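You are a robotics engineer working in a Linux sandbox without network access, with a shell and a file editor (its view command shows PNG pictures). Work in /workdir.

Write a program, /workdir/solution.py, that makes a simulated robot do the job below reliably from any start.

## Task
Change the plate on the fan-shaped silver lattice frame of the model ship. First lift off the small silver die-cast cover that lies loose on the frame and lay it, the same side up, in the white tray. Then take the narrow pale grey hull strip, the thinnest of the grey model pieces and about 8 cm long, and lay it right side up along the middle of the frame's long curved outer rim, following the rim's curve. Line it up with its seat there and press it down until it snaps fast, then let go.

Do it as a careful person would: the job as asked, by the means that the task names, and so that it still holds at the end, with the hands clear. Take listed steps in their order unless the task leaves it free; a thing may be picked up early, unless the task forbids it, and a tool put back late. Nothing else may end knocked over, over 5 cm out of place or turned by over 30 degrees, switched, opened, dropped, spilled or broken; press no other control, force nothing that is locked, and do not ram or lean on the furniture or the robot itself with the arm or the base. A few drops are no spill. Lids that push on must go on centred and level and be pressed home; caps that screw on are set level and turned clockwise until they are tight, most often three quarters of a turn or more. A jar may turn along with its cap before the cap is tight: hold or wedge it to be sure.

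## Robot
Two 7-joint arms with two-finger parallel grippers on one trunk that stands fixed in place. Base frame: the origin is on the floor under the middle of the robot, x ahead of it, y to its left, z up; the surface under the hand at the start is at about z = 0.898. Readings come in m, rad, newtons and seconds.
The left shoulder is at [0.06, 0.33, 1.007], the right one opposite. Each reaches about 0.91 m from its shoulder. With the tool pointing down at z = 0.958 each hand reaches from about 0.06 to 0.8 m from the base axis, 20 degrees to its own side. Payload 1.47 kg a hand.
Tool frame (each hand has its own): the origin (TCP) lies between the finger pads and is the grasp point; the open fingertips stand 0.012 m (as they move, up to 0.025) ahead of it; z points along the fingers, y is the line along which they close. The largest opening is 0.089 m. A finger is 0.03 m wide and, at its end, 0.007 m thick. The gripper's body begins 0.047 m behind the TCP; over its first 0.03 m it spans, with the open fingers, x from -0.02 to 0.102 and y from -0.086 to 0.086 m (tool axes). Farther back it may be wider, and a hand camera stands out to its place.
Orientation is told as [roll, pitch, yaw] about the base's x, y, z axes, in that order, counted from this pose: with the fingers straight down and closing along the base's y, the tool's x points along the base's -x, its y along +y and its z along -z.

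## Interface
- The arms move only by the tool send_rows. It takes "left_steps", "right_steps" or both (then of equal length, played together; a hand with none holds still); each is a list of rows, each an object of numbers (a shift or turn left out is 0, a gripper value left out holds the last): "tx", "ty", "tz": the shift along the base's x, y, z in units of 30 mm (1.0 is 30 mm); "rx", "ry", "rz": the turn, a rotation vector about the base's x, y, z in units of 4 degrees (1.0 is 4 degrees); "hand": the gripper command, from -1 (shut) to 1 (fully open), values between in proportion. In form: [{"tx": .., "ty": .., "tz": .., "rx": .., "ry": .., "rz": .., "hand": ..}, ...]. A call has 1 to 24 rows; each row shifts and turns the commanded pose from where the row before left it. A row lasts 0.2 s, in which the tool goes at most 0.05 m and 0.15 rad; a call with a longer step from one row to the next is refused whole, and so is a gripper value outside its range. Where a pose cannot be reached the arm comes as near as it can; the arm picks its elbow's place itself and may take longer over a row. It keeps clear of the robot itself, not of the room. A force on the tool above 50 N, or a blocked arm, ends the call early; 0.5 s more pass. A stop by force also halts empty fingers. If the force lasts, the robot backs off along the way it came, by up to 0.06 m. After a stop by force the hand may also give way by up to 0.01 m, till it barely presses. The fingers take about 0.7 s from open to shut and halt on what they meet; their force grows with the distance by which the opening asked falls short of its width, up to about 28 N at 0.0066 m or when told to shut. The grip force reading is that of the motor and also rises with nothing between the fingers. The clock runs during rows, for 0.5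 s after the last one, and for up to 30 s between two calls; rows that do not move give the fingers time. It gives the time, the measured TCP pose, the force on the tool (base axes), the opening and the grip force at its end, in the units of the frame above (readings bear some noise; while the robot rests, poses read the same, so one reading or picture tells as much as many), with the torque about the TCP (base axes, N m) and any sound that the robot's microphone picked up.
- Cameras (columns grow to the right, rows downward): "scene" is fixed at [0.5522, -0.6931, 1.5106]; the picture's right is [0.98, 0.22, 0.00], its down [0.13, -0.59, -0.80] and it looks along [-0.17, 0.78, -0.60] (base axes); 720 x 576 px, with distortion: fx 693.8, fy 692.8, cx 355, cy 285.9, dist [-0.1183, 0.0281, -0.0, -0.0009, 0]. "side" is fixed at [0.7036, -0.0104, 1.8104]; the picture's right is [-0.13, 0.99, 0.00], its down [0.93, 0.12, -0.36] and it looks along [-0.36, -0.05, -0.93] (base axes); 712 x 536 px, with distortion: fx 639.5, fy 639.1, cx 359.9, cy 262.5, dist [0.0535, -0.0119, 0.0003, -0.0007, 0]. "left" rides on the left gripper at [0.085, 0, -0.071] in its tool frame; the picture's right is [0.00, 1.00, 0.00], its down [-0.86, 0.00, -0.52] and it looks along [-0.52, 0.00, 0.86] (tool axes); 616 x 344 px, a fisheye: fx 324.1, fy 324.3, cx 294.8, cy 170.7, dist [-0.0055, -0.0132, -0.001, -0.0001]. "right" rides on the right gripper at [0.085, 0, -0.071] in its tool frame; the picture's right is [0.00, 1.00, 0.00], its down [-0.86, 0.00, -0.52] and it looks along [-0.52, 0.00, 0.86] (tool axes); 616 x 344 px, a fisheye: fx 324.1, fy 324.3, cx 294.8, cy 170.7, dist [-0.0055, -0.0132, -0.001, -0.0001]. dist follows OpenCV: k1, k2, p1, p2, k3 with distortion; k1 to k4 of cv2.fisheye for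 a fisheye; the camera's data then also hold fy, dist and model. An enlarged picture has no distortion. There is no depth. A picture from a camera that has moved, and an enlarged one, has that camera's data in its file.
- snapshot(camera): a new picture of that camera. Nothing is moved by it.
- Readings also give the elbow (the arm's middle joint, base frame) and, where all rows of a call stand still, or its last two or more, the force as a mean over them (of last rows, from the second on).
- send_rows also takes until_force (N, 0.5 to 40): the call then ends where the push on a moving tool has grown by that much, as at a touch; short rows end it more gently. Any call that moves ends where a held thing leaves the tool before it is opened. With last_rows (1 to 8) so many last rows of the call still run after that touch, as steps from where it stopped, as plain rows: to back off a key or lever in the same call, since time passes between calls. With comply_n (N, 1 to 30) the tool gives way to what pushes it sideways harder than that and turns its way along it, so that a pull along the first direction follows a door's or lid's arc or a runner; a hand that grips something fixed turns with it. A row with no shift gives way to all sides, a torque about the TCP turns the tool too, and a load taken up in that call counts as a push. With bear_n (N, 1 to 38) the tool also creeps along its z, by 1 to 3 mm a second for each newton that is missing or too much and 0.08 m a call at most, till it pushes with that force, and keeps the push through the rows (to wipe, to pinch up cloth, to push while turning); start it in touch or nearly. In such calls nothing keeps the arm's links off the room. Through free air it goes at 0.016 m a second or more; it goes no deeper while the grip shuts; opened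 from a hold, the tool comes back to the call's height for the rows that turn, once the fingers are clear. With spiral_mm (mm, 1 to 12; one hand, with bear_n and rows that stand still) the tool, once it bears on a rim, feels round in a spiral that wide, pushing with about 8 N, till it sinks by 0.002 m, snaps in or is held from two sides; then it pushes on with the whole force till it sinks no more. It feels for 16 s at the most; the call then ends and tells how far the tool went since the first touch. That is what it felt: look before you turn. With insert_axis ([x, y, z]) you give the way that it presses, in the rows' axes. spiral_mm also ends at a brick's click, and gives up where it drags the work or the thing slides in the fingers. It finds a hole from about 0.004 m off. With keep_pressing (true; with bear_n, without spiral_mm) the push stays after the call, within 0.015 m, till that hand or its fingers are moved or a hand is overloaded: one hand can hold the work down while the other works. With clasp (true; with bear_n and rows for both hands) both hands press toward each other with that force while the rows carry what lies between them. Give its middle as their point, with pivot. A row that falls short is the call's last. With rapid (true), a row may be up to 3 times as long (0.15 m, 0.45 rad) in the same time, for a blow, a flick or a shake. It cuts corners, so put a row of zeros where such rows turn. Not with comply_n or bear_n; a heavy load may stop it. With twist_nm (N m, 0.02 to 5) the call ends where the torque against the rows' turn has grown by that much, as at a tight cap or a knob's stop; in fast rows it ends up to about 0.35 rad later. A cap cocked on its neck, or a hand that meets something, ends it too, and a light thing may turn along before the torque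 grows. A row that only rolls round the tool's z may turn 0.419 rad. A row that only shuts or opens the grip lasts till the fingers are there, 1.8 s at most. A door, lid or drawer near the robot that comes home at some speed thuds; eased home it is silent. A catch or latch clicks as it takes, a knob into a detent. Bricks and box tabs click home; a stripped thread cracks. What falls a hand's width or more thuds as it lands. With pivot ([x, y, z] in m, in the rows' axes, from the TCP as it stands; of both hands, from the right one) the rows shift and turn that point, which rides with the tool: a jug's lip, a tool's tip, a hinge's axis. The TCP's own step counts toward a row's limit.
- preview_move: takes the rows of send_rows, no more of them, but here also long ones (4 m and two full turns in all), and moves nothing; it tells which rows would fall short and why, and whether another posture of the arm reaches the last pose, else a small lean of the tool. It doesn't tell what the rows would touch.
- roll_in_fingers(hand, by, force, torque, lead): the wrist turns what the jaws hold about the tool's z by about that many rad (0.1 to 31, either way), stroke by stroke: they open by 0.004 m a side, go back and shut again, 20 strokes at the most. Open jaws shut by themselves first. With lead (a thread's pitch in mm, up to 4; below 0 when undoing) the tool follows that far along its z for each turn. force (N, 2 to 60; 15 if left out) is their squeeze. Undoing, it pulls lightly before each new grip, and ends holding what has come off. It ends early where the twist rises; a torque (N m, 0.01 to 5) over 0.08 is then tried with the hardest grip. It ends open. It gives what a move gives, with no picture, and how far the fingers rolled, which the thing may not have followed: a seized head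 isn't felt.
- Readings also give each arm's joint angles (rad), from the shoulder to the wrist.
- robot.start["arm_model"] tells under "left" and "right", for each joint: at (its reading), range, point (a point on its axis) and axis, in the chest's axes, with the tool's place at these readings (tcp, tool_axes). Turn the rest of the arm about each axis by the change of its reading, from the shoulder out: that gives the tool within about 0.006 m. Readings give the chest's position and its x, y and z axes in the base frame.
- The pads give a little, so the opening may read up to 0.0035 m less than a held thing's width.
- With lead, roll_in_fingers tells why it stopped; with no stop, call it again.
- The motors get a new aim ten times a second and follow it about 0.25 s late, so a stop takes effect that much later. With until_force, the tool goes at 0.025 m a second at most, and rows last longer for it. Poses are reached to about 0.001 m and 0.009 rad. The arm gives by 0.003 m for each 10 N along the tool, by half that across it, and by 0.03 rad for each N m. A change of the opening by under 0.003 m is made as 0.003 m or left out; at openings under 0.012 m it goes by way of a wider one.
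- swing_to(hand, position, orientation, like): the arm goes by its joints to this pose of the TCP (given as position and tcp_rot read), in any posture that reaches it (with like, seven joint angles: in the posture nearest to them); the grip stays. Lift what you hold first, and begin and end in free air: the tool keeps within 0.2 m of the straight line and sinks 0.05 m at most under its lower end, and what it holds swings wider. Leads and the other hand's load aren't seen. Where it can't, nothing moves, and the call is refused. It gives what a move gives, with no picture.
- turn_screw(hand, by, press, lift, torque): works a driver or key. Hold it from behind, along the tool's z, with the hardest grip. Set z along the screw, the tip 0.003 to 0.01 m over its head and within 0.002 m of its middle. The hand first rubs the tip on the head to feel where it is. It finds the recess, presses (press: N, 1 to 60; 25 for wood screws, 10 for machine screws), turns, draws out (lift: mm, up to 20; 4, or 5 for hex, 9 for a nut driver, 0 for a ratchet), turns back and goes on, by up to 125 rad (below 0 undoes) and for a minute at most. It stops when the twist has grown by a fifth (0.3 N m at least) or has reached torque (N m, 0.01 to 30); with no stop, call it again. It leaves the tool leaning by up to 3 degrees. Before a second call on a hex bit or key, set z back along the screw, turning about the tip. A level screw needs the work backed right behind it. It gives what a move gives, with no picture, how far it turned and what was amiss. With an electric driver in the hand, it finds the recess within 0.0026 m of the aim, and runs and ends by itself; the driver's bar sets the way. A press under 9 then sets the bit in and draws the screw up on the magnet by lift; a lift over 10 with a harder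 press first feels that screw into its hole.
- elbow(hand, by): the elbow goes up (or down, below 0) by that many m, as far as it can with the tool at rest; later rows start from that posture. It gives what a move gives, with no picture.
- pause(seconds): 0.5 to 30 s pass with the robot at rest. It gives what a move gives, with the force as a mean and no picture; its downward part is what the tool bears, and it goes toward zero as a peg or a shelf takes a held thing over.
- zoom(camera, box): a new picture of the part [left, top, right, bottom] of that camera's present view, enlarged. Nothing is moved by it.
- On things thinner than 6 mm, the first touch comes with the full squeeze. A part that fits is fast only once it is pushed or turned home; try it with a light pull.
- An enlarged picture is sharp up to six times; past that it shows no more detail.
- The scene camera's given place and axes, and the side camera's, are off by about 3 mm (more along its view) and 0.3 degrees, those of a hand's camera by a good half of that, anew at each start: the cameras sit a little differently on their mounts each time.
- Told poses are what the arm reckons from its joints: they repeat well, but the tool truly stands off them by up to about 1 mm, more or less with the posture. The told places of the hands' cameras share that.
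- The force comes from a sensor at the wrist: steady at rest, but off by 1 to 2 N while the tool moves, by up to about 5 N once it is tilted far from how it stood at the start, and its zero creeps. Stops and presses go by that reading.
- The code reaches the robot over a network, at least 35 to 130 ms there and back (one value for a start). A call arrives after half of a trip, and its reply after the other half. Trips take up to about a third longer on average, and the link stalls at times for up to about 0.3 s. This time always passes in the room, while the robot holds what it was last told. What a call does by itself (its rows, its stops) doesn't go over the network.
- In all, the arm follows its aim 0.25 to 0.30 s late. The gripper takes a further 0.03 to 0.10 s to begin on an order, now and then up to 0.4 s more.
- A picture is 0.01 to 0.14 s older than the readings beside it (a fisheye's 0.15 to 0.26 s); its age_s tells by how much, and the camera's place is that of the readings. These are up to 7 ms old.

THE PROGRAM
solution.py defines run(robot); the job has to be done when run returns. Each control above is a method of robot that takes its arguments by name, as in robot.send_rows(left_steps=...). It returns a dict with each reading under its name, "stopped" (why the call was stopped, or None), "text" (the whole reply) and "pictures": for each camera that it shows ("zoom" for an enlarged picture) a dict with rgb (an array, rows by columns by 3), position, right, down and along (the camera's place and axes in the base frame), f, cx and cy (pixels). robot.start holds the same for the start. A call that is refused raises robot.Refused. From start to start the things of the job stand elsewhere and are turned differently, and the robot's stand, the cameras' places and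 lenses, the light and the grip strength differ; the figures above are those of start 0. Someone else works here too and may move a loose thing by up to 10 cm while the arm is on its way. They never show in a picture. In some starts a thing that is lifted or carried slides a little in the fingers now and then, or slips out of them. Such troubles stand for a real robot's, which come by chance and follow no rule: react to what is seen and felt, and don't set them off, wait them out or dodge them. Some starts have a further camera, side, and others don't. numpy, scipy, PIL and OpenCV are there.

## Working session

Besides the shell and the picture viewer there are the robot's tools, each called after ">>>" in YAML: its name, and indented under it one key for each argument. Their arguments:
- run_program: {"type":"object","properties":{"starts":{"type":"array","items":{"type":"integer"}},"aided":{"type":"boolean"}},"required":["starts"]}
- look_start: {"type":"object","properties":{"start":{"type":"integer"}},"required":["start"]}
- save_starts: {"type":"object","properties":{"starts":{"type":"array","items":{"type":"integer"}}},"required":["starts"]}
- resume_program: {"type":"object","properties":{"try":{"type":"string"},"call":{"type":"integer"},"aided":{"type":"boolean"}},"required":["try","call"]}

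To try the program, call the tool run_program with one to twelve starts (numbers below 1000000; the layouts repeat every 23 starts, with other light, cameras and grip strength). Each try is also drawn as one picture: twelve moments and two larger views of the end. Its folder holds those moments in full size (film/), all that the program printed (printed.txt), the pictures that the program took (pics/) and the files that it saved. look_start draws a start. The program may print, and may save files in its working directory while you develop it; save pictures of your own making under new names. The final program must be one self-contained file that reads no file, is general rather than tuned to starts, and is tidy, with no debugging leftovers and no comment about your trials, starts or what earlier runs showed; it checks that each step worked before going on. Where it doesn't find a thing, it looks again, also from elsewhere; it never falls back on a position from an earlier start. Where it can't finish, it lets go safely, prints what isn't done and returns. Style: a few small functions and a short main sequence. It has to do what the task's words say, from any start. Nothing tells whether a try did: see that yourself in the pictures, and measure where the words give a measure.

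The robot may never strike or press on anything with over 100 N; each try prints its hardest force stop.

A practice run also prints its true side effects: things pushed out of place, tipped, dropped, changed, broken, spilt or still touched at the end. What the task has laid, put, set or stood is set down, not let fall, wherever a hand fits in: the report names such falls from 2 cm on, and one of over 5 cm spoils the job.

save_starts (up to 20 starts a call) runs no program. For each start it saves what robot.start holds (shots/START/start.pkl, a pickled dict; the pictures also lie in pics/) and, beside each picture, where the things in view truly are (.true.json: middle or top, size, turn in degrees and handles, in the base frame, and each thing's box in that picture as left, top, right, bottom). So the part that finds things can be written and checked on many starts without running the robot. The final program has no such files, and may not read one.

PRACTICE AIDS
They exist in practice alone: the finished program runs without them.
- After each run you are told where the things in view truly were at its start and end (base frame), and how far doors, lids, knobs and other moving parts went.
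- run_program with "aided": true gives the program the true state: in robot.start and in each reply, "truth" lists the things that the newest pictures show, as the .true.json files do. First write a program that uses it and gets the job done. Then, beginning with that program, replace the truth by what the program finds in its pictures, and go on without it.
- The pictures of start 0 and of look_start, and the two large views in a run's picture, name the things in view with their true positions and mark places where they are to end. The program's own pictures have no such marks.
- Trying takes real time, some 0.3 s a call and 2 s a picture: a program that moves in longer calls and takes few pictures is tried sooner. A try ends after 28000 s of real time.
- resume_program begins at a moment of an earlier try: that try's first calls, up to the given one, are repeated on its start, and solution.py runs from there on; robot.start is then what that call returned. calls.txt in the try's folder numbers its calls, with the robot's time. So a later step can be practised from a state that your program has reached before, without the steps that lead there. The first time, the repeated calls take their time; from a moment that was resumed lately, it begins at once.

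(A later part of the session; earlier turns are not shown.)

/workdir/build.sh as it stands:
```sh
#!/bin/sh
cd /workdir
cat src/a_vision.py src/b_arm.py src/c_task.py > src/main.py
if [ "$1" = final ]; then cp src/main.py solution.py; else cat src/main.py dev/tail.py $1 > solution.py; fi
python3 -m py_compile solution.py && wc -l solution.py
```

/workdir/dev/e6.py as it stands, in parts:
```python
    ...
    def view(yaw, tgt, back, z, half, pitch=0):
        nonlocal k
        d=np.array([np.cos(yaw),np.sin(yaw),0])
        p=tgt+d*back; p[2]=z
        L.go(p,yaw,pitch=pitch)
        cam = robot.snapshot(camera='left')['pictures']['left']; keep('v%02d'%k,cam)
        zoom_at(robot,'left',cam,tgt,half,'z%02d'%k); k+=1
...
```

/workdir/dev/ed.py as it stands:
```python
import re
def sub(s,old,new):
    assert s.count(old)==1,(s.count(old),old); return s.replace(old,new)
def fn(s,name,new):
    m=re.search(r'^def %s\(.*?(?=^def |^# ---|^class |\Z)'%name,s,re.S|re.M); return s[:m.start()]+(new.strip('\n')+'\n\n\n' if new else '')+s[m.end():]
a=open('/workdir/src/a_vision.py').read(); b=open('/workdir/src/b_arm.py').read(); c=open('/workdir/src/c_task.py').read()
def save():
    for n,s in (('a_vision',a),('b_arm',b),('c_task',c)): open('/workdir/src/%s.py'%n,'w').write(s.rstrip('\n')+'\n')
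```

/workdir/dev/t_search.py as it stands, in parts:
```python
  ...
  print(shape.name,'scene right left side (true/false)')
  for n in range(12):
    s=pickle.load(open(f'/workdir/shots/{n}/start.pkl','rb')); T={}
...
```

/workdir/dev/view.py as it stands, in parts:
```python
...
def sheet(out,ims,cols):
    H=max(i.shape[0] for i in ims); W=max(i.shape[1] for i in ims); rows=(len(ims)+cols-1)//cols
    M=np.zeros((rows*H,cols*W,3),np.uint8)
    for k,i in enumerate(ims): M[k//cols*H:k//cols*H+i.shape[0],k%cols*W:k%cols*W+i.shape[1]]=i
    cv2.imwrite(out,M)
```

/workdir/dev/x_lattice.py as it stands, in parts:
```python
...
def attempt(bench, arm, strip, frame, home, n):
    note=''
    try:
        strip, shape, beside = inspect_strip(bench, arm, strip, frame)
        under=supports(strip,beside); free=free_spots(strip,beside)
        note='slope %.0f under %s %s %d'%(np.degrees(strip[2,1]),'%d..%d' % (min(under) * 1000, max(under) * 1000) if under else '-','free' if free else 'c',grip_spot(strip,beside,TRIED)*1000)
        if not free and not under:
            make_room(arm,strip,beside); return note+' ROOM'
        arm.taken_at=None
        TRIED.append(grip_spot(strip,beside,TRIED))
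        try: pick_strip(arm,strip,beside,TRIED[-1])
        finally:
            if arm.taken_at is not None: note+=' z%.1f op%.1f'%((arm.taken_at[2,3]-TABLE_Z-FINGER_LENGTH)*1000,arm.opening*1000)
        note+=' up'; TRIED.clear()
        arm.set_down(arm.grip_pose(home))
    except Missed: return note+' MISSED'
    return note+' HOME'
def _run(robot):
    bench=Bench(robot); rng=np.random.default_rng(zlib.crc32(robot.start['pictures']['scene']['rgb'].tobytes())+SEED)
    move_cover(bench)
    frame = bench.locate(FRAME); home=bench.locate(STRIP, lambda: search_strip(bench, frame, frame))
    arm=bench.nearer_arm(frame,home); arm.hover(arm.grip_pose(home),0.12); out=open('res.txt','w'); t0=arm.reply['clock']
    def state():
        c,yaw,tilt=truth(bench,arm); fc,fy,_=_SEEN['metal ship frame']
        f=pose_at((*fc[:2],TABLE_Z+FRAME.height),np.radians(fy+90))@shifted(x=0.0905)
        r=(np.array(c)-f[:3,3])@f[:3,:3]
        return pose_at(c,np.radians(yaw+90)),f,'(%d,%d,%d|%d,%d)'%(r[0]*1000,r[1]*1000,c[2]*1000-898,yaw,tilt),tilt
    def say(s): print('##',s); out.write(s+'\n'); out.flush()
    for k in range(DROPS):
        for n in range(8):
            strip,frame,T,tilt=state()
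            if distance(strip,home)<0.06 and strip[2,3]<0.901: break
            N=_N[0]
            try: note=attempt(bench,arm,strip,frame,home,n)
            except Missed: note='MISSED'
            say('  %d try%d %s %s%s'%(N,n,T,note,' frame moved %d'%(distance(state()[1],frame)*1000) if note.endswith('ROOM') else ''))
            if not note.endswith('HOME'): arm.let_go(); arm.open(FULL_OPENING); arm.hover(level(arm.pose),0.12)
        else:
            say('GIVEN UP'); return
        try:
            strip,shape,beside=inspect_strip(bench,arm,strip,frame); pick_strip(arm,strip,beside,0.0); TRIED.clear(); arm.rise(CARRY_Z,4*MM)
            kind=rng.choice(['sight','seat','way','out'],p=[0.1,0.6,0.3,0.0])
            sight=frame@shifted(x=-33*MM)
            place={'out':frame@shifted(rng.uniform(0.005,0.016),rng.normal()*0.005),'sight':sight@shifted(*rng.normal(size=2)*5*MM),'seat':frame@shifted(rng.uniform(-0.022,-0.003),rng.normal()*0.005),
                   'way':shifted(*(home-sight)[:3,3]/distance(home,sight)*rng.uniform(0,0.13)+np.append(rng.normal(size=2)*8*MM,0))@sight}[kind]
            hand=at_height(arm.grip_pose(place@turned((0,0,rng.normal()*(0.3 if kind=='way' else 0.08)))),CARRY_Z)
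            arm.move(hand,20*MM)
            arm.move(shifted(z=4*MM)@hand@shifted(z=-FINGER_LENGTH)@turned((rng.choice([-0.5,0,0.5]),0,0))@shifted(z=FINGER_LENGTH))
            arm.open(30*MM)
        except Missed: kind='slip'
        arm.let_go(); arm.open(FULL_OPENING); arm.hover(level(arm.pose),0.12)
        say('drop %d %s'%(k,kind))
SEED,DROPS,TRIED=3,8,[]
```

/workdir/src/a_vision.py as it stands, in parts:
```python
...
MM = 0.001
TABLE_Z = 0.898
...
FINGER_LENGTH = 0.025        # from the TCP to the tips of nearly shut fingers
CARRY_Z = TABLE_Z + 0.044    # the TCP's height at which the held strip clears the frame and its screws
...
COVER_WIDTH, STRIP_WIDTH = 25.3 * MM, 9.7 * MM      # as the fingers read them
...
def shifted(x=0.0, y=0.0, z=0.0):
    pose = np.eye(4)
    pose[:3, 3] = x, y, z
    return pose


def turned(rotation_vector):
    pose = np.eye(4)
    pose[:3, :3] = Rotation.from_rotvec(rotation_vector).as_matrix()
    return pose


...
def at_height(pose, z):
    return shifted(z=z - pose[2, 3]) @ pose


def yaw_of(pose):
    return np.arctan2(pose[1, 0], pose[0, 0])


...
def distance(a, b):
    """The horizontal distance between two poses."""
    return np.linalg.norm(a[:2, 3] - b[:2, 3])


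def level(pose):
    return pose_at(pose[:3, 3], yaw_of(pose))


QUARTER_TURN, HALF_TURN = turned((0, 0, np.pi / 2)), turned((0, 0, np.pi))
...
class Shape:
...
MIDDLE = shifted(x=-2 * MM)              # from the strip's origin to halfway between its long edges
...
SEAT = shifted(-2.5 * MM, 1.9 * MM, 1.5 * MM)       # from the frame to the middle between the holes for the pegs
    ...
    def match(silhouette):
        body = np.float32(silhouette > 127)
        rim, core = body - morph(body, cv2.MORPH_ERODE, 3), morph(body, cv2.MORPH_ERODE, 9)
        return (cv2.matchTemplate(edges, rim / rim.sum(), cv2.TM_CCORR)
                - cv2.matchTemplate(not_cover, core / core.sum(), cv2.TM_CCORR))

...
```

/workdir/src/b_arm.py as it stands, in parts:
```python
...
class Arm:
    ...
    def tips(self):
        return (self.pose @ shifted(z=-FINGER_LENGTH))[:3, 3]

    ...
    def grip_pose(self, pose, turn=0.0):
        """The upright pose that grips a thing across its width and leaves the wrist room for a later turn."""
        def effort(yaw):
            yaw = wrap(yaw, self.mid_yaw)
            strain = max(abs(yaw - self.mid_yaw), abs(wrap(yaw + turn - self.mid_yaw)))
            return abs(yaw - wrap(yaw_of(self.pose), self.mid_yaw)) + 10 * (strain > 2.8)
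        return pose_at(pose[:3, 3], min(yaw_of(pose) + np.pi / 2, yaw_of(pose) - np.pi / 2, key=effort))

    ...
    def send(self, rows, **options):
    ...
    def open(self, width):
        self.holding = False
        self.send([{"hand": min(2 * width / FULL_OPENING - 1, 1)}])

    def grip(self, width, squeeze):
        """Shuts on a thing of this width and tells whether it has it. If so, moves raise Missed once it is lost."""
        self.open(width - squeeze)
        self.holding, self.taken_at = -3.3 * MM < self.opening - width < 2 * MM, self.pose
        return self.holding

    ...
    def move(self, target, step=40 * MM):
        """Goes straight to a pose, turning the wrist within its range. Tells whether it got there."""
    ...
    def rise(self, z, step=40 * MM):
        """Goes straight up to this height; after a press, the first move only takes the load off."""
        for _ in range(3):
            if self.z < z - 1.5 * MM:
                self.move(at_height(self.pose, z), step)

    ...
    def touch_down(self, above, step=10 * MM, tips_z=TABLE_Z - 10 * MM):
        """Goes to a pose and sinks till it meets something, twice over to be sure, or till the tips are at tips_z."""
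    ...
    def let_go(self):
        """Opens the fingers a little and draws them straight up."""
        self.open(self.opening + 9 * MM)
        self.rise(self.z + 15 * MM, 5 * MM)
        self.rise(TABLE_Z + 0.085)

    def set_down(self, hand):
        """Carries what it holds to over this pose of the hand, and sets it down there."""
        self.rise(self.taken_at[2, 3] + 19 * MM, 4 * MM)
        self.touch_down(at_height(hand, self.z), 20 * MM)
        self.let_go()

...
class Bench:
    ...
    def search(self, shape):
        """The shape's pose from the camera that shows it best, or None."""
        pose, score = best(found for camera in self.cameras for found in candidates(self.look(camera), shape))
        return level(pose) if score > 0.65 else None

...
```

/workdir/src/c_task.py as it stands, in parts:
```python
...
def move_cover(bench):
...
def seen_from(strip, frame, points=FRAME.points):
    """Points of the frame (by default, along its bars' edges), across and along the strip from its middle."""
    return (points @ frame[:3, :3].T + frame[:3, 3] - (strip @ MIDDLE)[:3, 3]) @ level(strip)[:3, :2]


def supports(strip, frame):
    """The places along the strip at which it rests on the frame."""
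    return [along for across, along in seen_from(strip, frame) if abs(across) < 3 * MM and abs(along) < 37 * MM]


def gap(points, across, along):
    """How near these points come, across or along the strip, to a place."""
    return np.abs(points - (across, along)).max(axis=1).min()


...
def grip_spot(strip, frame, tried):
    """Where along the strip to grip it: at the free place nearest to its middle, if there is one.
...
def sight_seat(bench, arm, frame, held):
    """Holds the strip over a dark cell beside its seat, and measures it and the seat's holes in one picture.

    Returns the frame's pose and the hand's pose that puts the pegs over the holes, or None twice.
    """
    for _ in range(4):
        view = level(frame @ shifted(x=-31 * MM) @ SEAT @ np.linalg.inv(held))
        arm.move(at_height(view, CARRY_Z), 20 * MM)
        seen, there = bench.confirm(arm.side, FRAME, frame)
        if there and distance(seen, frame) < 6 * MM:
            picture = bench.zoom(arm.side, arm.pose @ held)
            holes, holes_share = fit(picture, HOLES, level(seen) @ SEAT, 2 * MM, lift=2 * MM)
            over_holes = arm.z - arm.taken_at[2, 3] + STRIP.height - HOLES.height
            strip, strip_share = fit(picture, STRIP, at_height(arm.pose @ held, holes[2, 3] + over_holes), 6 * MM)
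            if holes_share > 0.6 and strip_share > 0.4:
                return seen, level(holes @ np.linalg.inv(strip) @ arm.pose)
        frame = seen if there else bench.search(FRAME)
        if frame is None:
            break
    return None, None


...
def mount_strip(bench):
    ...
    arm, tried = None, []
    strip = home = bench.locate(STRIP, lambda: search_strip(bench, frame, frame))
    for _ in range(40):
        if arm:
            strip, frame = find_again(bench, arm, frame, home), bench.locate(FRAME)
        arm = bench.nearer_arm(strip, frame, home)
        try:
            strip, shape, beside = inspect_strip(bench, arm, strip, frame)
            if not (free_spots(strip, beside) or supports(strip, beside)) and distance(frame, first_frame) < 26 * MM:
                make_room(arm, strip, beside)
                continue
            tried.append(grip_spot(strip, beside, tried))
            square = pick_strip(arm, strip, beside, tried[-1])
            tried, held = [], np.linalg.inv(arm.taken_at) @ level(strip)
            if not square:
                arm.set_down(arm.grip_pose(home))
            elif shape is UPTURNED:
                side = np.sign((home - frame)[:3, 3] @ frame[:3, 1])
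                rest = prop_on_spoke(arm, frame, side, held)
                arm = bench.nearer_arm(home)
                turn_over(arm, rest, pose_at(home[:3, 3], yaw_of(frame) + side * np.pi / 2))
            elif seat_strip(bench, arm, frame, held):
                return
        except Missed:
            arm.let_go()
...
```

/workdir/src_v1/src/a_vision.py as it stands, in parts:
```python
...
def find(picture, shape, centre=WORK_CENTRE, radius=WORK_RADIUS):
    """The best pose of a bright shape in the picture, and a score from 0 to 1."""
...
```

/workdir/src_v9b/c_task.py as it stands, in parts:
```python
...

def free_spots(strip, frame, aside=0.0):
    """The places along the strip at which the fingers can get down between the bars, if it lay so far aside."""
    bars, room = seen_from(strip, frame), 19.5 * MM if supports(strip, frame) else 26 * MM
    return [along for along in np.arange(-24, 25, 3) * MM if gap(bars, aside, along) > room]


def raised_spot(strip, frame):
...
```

View /workdir/m0.png

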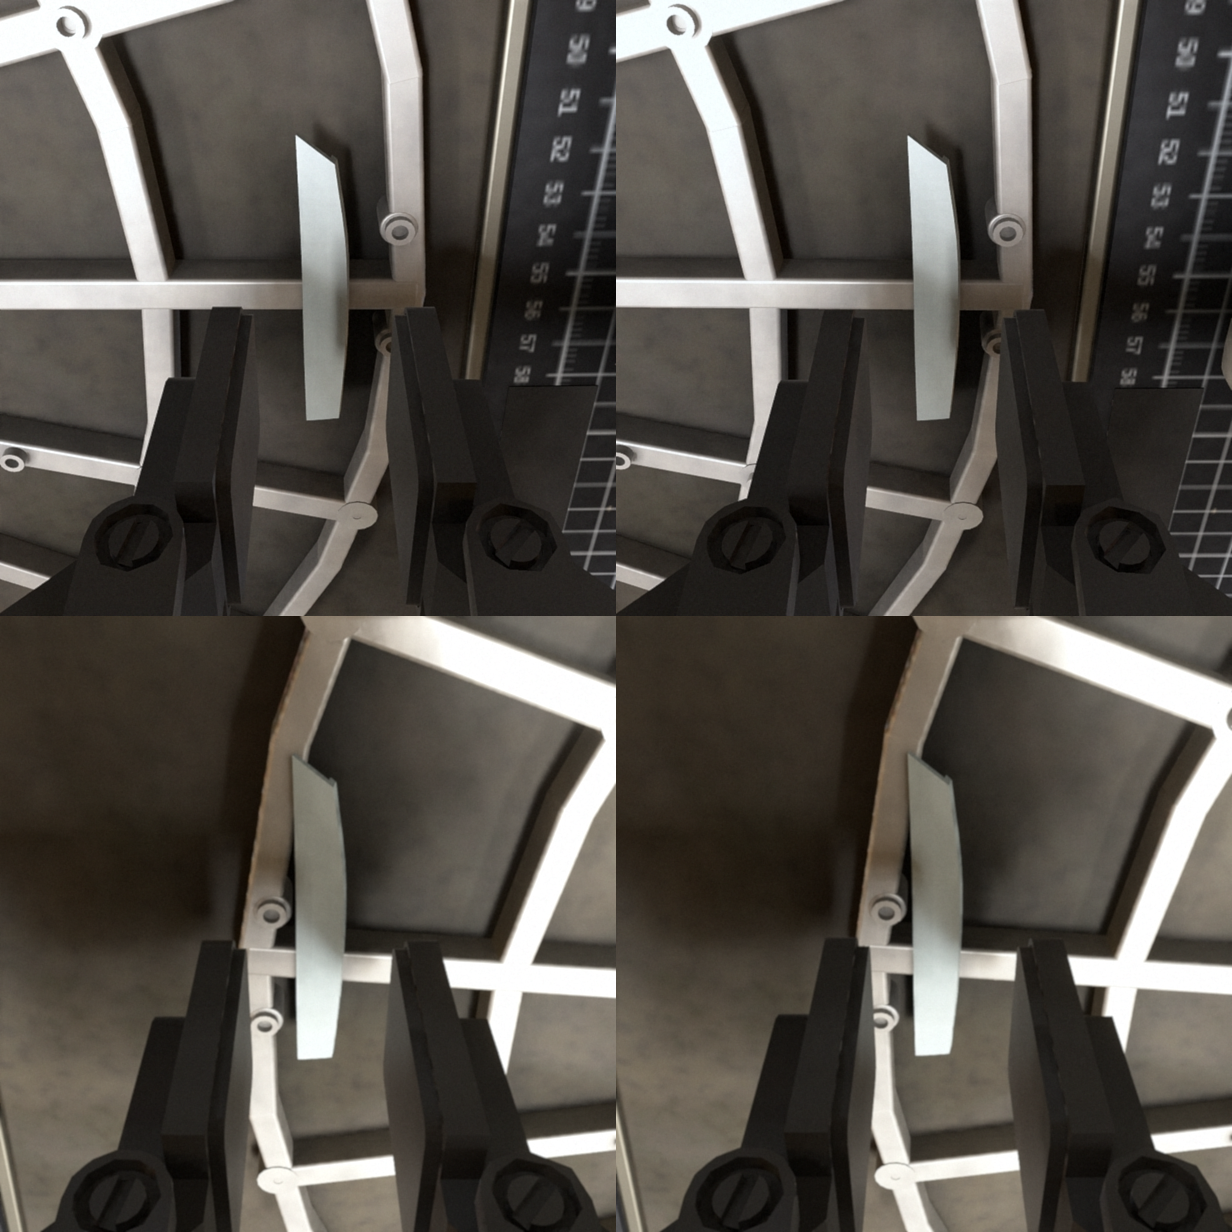

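```bash
cd /workdir && sed -n '1,/^ 3[0-9] /p' runs/092_start6/log.txt | cut -c1-210 | head -70
```

```text
      TRUE die-cast hull cover ([0.503, -0.101, 0.912], -90.0, 0)
      TRUE parts tray ([0.67, -0.05], -90.0)
      TRUE metal ship frame ([0.472, -0.1, 0.903], -90.0, 0)
      TRUE narrow hull strip ([0.399, 0.148, 0.899], -90.0, 0)
      find frame (565.9 -99.0 903.9 | 0.03 -0.34 -0.08) 0.77 0.53
      find frame (556.9 -99.9 905.8 | -0.10 0.03 0.10) 0.74 0.47
      find frame (560.4 -100.6 905.9 | 0.00 -0.06 -0.13) 0.75 0.49
      find tray (673.1 -49.9 916.9 | 0.03 -0.08 -0.13) 0.88 0.24
      find tray (662.7 -50.5 920.8 | -0.04 -0.12 0.20) 0.76 0.25
      find tray (666.5 -47.6 918.3 | 0.03 -0.02 -0.12) 0.94 0.21
  1   7.2 L send<follow n=9  p=[330.1, 449.3, 1168.2] rot=[-0.1, 0.1, 0.1] F=[0.2, -0.2, 0.2] op=88.8 g=0  
  2 swing_to left
  3   9.7 R send<open n=1  p=[364.1, -142.4, 1117.8] rot=[0.0, -0.1, 0.2] F=[0.3, -0.3, -0.2] op=88.8 g=0  
  4  12.7 R send<follow n=12  p=[496.9, -98.9, 1057.6] rot=[-0.3, 0.1, -90.2] F=[0.1, -0.2, 0.0] op=88.8 g=0  
  5 snapshot {'camera': 'right'}
      fit tray (666.5 -47.6 918.3 | 0.00 0.00 -0.12) -> (655.7 -38.3 929.5 | -0.01 -0.16 -0.12) 0.92
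      find_cover (501.4 -94.9 914.0 | 0.00 0.00 0.00) ['0.96@501,-95', '0.70@602,-80', '0.55@381,-14']
  6  14.2 R send<open n=1  p=[496.5, -99.8, 1057.6] rot=[-0.2, 0.1, -90.0] F=[0.0, -0.3, 0.4] op=42.4 g=0  
  7  15.2 R send<follow n=2  p=[501.4, -94.9, 989.0] rot=[-0.2, 0.1, -90.0] F=[0.2, -0.1, 0.7] op=42.4 g=0  
  8 snapshot {'camera': 'right'}
      fit tray (666.5 -47.6 918.3 | 0.00 0.00 -0.12) -> (651.2 -34.7 931.3 | -0.08 -0.20 0.28) 0.81
      find_cover (500.9 -98.4 914.0 | 0.00 0.00 0.00) ['0.89@501,-98', '0.59@466,-44', '0.57@388,-5']
  9  16.4 R send<follow n=1  p=[500.2, -98.1, 968.4] rot=[0.3, -0.2, -90.0] F=[0.5, 0.2, 0.3] op=42.4 g=0  
 10  17.4 R send<follow n=2  p=[501.2, -98.7, 948.5] rot=[-0.1, 0.2, -90.0] F=[0.1, -0.2, 0.2] op=42.4 g=0  
 11  21.4 R send<touch_down n=17 {'until_force': 2.5} p=[501.3, -98.8, 931.8] rot=[-0.1, 0.2, -90.0] F=[0.0, 0.2, 0.1] op=42.4 g=0  
 12  22.2 R send<follow n=1  p=[501.8, -98.4, 935.5] rot=[0.0, 0.2, -90.0] F=[0.2, -0.3, -0.3] op=42.4 g=0  
 13  23.7 R send<open n=1  p=[501.7, -98.5, 935.3] rot=[-0.1, 0.2, -90.0] F=[0.0, -0.3, -0.2] op=24.8 g=22  
      TRUE die-cast hull cover ([0.502, -0.101, 0.912], -91.0, 0)
 14  24.9 R send<follow n=3  p=[501.9, -98.6, 948.9] rot=[0.0, 0.2, -90.0] F=[0.1, -0.4, -0.4] op=24.8 g=22  
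      TRUE die-cast hull cover ([0.502, -0.101, 0.926], -91.0, 0)
 15  27.9 R send<follow n=12  p=[552.1, -82.3, 949.6] rot=[0.0, 0.1, 0.0] F=[0.2, 0.0, -0.5] op=24.8 g=22  
      TRUE die-cast hull cover ([0.554, -0.083, 0.927], -1.0, 0)
 16  29.0 R send<follow n=2  p=[552.0, -82.5, 959.9] rot=[0.1, 0.0, -0.1] F=[0.1, -0.1, -0.5] op=24.8 g=22  
      TRUE die-cast hull cover ([0.554, -0.083, 0.937], -1.0, 0)
 17  30.8 R send<follow n=5  p=[666.1, -48.0, 959.9] rot=[0.0, 0.2, -0.2] F=[0.4, -0.3, -0.1] op=16.0 g=0 STOP the held thing left the tool; the commanded pose is now the measured one 
      TRUE die-cast hull cover ([0.659, -0.04, 0.909], 25.0, 180)
 18  31.8 R send<open n=1  p=[666.1, -47.9, 959.7] rot=[0.1, 0.1, -0.2] F=[0.0, -0.2, 0.0] op=25.2 g=0  
 19  33.2 R send<follow n=4  p=[665.8, -48.1, 974.6] rot=[0.1, 0.1, -0.2] F=[0.1, -0.2, 0.3] op=25.2 g=0  
 20  34.0 R send<follow n=1  p=[665.8, -47.9, 982.9] rot=[0.1, 0.1, -0.1] F=[0.3, -0.1, -0.1] op=25.2 g=0  
 21 snapshot {'camera': 'scene'}
      find tray (674.2 -49.3 919.0 | 0.06 -0.01 0.33) 0.45 0.17
 22 snapshot {'camera': 'right'}
      find tray (665.5 -49.6 918.7 | -0.00 0.12 -179.77) 0.58 0.21
 23 snapshot {'camera': 'left'}
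      find tray (658.4 -40.1 925.7 | 0.19 0.22 -179.64) 0.67 0.17
 24 snapshot {'camera': 'side'}
 25  37.0 R send<open n=1  p=[665.8, -47.9, 983.4] rot=[0.1, 0.1, -0.2] F=[0.3, -0.1, 0.1] op=88.8 g=0  
 26  38.3 R send<follow n=3  p=[643.3, -58.7, 1062.5] rot=[3.7, -8.0, -0.4] F=[-0.1, -0.5, 0.5] op=88.8 g=0  
 27 snapshot {'camera': 'right'}
      fit tray (658.4 -40.1 925.7 | 0.00 0.00 -179.64) -> (664.8 -49.5 921.6 | 0.02 0.17 179.74) 0.76
      find_cover (657.8 -37.9 914.0 | 0.00 0.00 -64.00) ['0.80@763,-149', '0.77@722,-95', '0.76@658,-38']
 28 snapshot {'camera': 'scene'}
      find frame (566.1 -98.9 904.0 | 0.08 -0.32 -0.08) 0.55 0.49
 29 snapshot {'camera': 'left'}
      find frame (557.7 -96.4 907.6 | -0.08 -0.08 -0.28) 0.41 0.31
 30 snapshot {'camera': 'side'}
```

View /workdir/start0/pics/000_side.png

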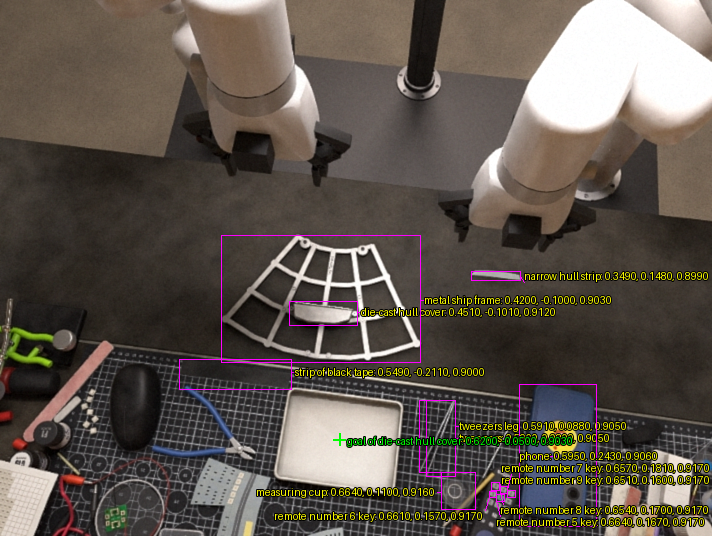

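```bash
cd /workdir && ls runs/092_start6/pics | sed -n 9,40p | tr '\n' ' '; cat > /tmp/cnt.py <<'EOF'
import glob,re,ast
n=s=0; bad=[]
for p in sorted(glob.glob('/workdir/runs/*/log.txt')):
    t=open(p).read()
    if int(p.split('/')[3][:3])<45 or not re.search(r'TRUE die-cast hull cover \(\[[\d.]+, [-\d.]+, 0.912\], -90.0, 0\)',t[:400]): continue
    cov=re.findall(r'TRUE die-cast hull cover (.*)',t)
    i=t.find('find_cover'); j=t.rfind('find_cover'); seg=t[i:j]
    k=seg.count('left the tool'); n+=1; s+=k>0
    if k: 
        where=[re.findall(r'p=\[(.*?)\]',l)[0] for l in seg.splitlines() if 'left the tool' in l]
        print(p.split('/')[3],k,where,cov[-1])
print(n,s)
EOF
python3 /tmp/cnt.py
```

```text
007_right.json 007_right.png 010_right.json 010_right.png 026_scene.json 026_scene.png 027_right.json 027_right.png 028_left.json 028_left.png 029_side.json 029_side.png 032_right.json 032_right.png 033_scene.json 033_scene.png 034_left.json 034_left.png 035_side.json 035_side.png 039_scene.json 039_scene.png 040_right.json 040_right.png 041_left.json 041_left.png 042_side.json 042_side.png 043_zoom.json 043_zoom.png 046_right.json 046_right.png 051_start48 4 ['420.1, -196.7, 960.7', '421.6, -197.9, 960.8', '423.5, -200.4, 961.4', '508.8, -146.1, 961.4'] ([0.67, -0.043, 0.909], -91.0, 0)
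061_start1 1 ['698.3, -8.7, 967.5'] ([0.714, -0.01, 0.909], 92.0, 0)
061_start48 4 ['470.6, -166.6, 948.4', '502.0, -151.4, 948.3', '545.7, -123.1, 947.5', '539.2, -122.3, 939.2'] ([0.668, -0.054, 0.909], -92.0, 0)
062_start24 1 ['579.1, -31.5, 948.7'] ([0.712, -0.002, 0.909], -92.0, 0)
067_start73 1 ['486.0, -118.8, 947.0'] ([0.665, 0.007, 0.909], -92.0, 0)
067_start79 3 ['642.3, -5.2, 961.7', '584.3, -26.7, 959.8', '678.1, 2.8, 963.5'] ([0.679, -0.012, 0.909], 0.0, 0)
067_start80 2 ['497.2, -133.9, 947.9', '505.5, -131.6, 948.7'] ([0.677, -0.048, 0.909], -92.0, 0)
070_start27 1 ['492.2, -115.6, 948.6'] ([0.664, -0.003, 0.909], -92.0, 0)
070_start30 2 ['320.1, -152.7, 949.6', '439.2, -129.7, 948.3'] ([0.622, -0.091, 0.909], 88.0, 0)
070_start7 1 ['488.7, -122.3, 949.8'] ([0.624, -0.105, 0.909], -92.0, 0)
077_start103 1 ['524.4, -119.2, 949.8'] ([0.668, -0.056, 0.909], -91.0, 0)
078_start30 1 ['462.3, -126.4, 949.7'] ([0.622, -0.102, 0.909], -92.0, 0)
078_start72 1 ['574.8, -87.4, 950.0'] ([0.717, -0.052, 0.909], 90.0, 0)
078_start79 1 ['497.1, -42.1, 949.5'] ([0.672, 0.005, 0.909], 89.0, 0)
078_start80 1 ['496.4, -134.8, 949.2'] ([0.666, -0.041, 0.909], -90.0, 0)
082_start1 1 ['566.1, -38.3, 949.9'] ([0.719, 0.011, 0.909], -93.0, 0)
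082_start103 1 ['471.2, -145.1, 949.6'] ([0.668, -0.049, 0.909], -92.0, 0)
082_start22 3 ['609.3, -118.6, 948.5', '700.3, -63.2, 965.2', '719.1, -51.3, 966.6'] ([0.715, -0.047, 0.909], -93.0, 0)
082_start79 1 ['516.5, -35.8, 949.5'] ([0.669, -0.001, 0.909], -92.0, 0)
082_start80 1 ['538.8, -115.3, 948.0'] ([0.675, -0.046, 0.909], 89.0, 0)
085_start103 2 ['519.3, -123.3, 949.8', '555.2, -86.7, 938.2'] ([0.67, -0.045, 0.909], 89.0, 0)
085_start104 1 ['490.7, -133.6, 949.3'] ([0.619, -0.094, 0.909], -92.0, 0)
085_start79 1 ['507.8, -38.9, 948.9'] ([0.669, -0.002, 0.909], -92.0, 0)
086_start6 1 ['501.6, -96.6, 949.3'] ([0.675, -0.042, 0.909], 88.0, 0)
086_start8 1 ['475.2, 1.8, 949.2'] ([0.665, -0.006, 0.909], -92.0, 0)
092_start6 1 ['666.1, -48.0, 959.9'] ([0.659, -0.04, 0.909], 25.0, 180)
133 26
```

```bash
cd /workdir && cat > /tmp/v.py <<'EOF'
exec(open('/workdir/dev/view.py').read())
ims=[cv2.resize(cv2.imread('runs/092_start6/pics/032_right.png')[:260,150:470],None,fx=2,fy=2,interpolation=cv2.INTER_CUBIC)]
for r in ('092_start9','092_start4','092_start0'):
    p=[p for p in sorted(glob.glob('runs/%s/pics/0[23]*_right.png'%r))][2]
    ims.append(cv2.resize(cv2.imread(p)[:260,150:470],None,fx=2,fy=2,interpolation=cv2.INTER_CUBIC))
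sheet('m0.png',ims,2)
EOF
python3 /tmp/v.py
```

```text
Traceback (most recent call last):
  File "/tmp/v.py", line 4, in <module>
    p=[p for p in sorted(glob.glob('runs/%s/pics/0[23]*_right.png'%r))][2]
      ~~~~~~~~~~~~~~~~~~~~~~~~~~~~~~~~~~~~~~~~~~~~~~~~~~~~~~~~~~~~~~~~~^^^
IndexError: list index out of range
```

View /workdir/m0.png

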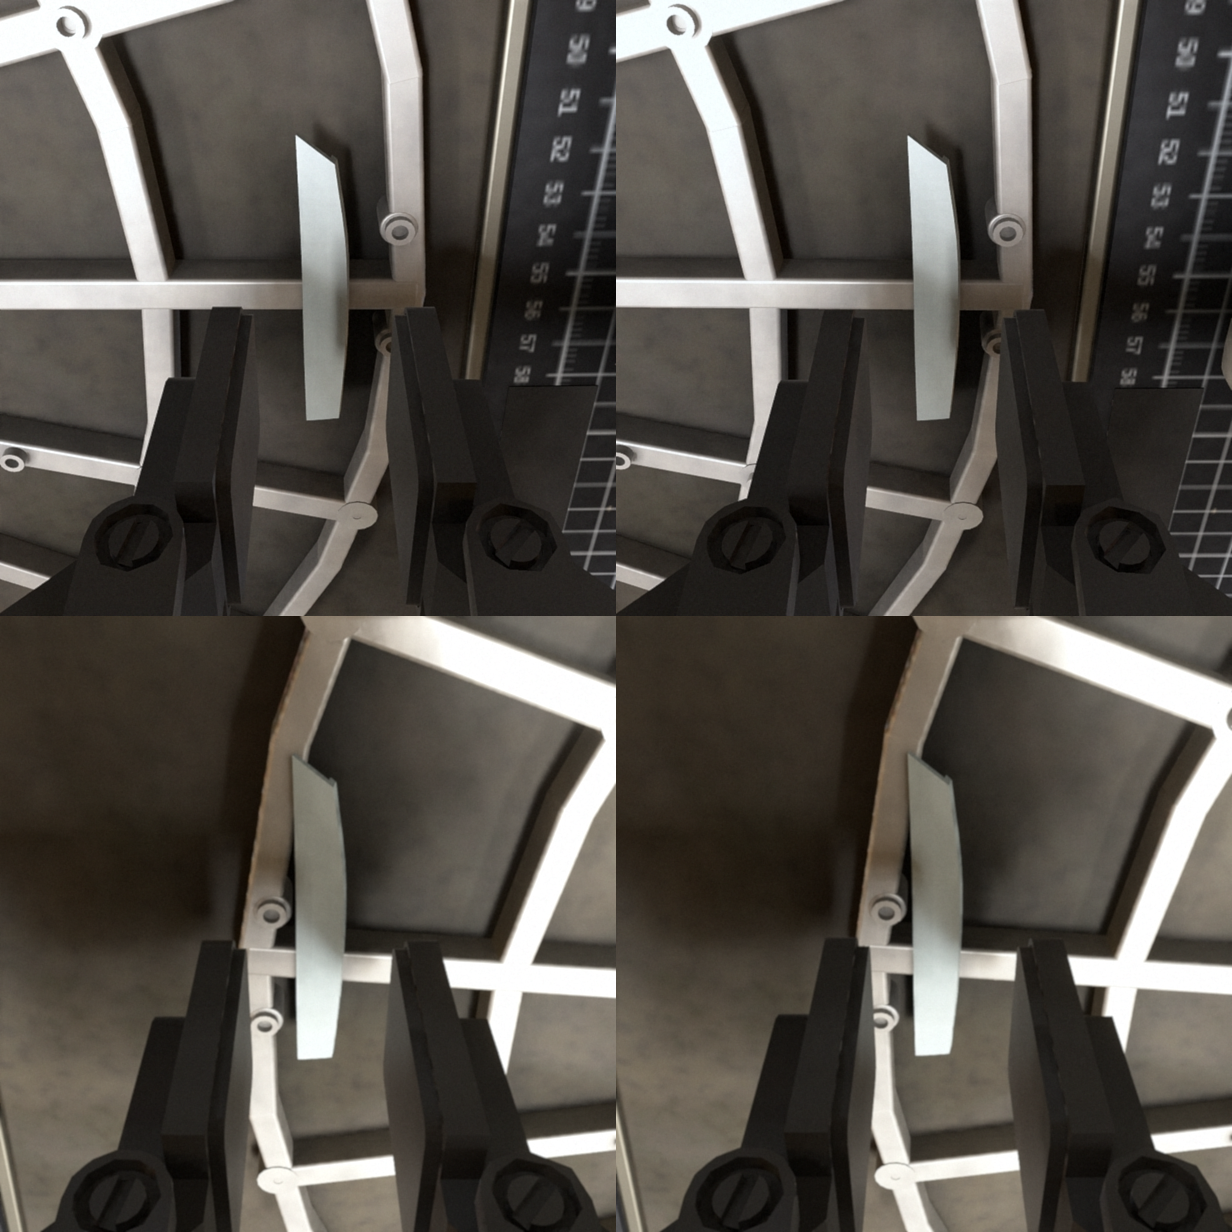

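```bash
cd /workdir && cat > /tmp/v.py <<'EOF'
exec(open('/workdir/dev/view.py').read())
import re
def last_cover_pic(d):
    pics=sorted([p for p in glob.glob(d+'/pics/*.png') if not os.path.basename(p).startswith('000')],key=lambda p:int(os.path.basename(p).split('_')[0]))
    k=-1; out=None
    for l in open(d+'/log.txt'):
        if re.match(r'\s*\d+ (snapshot|zoom)',l): k+=1
        if 'find_cover' in l: out=pics[k]
    return out
ims=[cv2.resize(cv2.imread(last_cover_pic('runs/'+r))[:200,170:420],None,fx=2,fy=2,interpolation=cv2.INTER_CUBIC) for r in ('092_start6','092_start9','092_start4','092_start0')]
sheet('m0.png',ims,2)
EOF
python3 /tmp/v.py
```

```text
(no output)
```

View /workdir/m0.png

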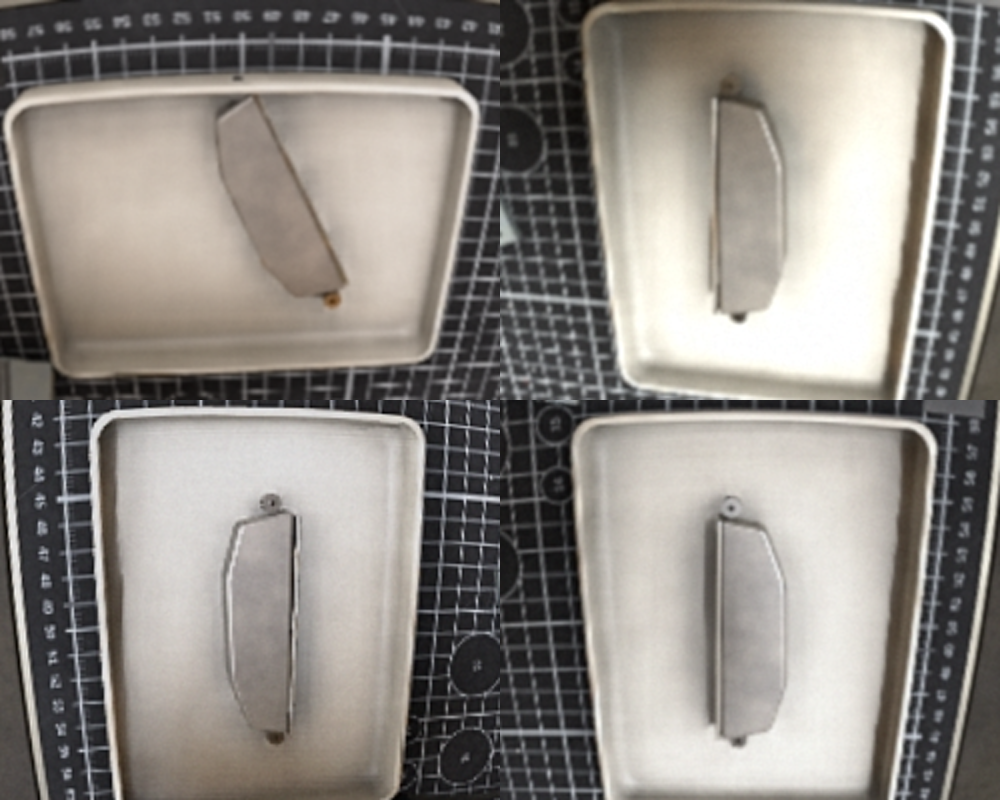

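```bash
cd /workdir && cat > /tmp/e.py <<'EOF'
exec(open('dev/ed.py').read())
c=fn(c,'free_spots','''
def free_spots(strip, frame, aside=0.0):
    """The places along the strip at which the fingers can get down between the bars, if it lay so far aside."""
    bars, room = seen_from(strip, frame), 19.5 * MM if supports(strip, frame) else 26 * MM
    return [along for along in np.arange(-24, 25, 3) * MM if gap(bars, aside, along) > room]
''')
c=fn(c,'pick_strip','''
def straddle(arm, strip, frame, along):
    """Lowers the fingers on either side of a place along the strip, as far as they go."""
    hand = arm.grip_pose(strip @ MIDDLE @ shifted(y=along), yaw_of(frame) - yaw_of(strip))
    arm.open(19 * MM)
    arm.touch_down(at_height(hand, TABLE_Z + FINGER_LENGTH + 20 * MM))
    arm.send([{"tz": -0.6 * MM / 0.03}])


def pick_strip(arm, strip, frame, along):
    """Grips the strip by its long edges and raises it a little. Tells whether it is held level and by its middle."""
    unloaded = arm.load
    straddle(arm, strip, frame, along)
    if not arm.grip(STRIP_WIDTH, 3.7 * MM):
        raise Missed
    deep = arm.tips[2] < TABLE_Z + 2 * MM and arm.opening > STRIP_WIDTH - 2 * MM
    arm.rise(arm.z + 19 * MM, 4 * MM)
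    if arm.load > unloaded + 1.7:       # the frame comes up with it
        arm.set_down(arm.taken_at)
        raise Missed
    return deep and along == 0 and not supports(strip, frame)
''')
c=fn(c,'make_room','''
def make_room(arm, strip, frame, along):
    """Shoves the strip over the bars to the middle of a cell or, if it lies on the table, slides the frame away."""
    if supports(strip, frame):
        aside = min((x for x in np.arange(-27, 28, 3) * MM if free_spots(strip, frame, x)), default=9 * MM,
                    key=lambda x: abs(x) + 0.3 * x * strip[:3, 0] @ frame[:3, 0])
        aside += np.sign(aside) * 7 * MM
        straddle(arm, strip, frame, along)
    else:
        spoke = arm.grip_pose(frame @ shifted(x=-82 * MM) @ QUARTER_TURN)
        arm.open(19 * MM)
        arm.touch_down(at_height(spoke, TABLE_Z + FINGER_LENGTH + 30 * MM), 20 * MM, TABLE_Z + 3 * MM)
        aside = np.sign(min(seen_from(strip, frame), key=np.linalg.norm)[0]) * 22 * MM
        if not arm.grip(7.5 * MM, 3.7 * MM):
            raise Missed
    arm.move(shifted(*aside * level(strip)[:3, 0]) @ arm.pose, 2 * MM)
    arm.let_go()
''')
c=sub(c,'''            if not (free_spots(strip, beside) or supports(strip, beside)) and distance(frame, first_frame) < 26 * MM:
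                make_room(arm, strip, beside)
                continue
            tried.append(grip_spot(strip, beside, tried))
''','''            tried.append(grip_spot(strip, beside, tried))
            stuck = not free_spots(strip, beside) and (len(tried) % 3 == 0 or not supports(strip, beside))
            if stuck and distance(frame, first_frame) < 24 * MM:
                make_room(arm, strip, beside, tried[-1])
                continue
''')
c=sub(c,"frame @ shifted(x=-31 * MM) @ SEAT","frame @ shifted(x=-26 * MM) @ SEAT")
save()
s=open('dev/x_lattice.py').read()
s=sub(s,'''        if not free and not under:
            make_room(arm,strip,beside); return note+' ROOM'
        arm.taken_at=None
        TRIED.append(grip_spot(strip,beside,TRIED))
''','''        TRIED.append(grip_spot(strip,beside,TRIED))
        if not free and (not under or len(TRIED)%3==0):
            make_room(arm,strip,beside,TRIED[-1]); return note+' ROOM'
        arm.taken_at=None
''')
s=sub(s,"for n in range(8):","for n in range(12):")
s=sub(s,"sight=frame@shifted(x=-33*MM)","sight=frame@shifted(x=-30.5*MM)")
s=sub(s,"hand=at_height(arm.grip_pose(place@turned((0,0,rng.normal()*(0.3 if kind=='way' else 0.08)))),CARRY_Z)",
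 "hand=at_height(level(place@turned((0,0,rng.normal()*(0.2 if kind=='way' else 0.03)))@QUARTER_TURN@(np.eye(4) if np.cos(yaw_of(arm.pose)-yaw_of(place)-np.pi/2)>0 else HALF_TURN)),CARRY_Z)")
s=sub(s,"rng.choice([-0.5,0,0.5])","rng.choice([-0.5,0,0,0,0.5])")
s=sub(s,"SEED,DROPS,TRIED=3,8,[]","SEED,DROPS,TRIED=4,8,[]")
s=sub(s,"    move_cover(bench)\n","    move_cover(bench)\n")
open('dev/x_lattice.py','w').write(s)
EOF
python3 /tmp/e.py && ./build.sh dev/x_lattice.py
```

```text
1032 solution.py
```

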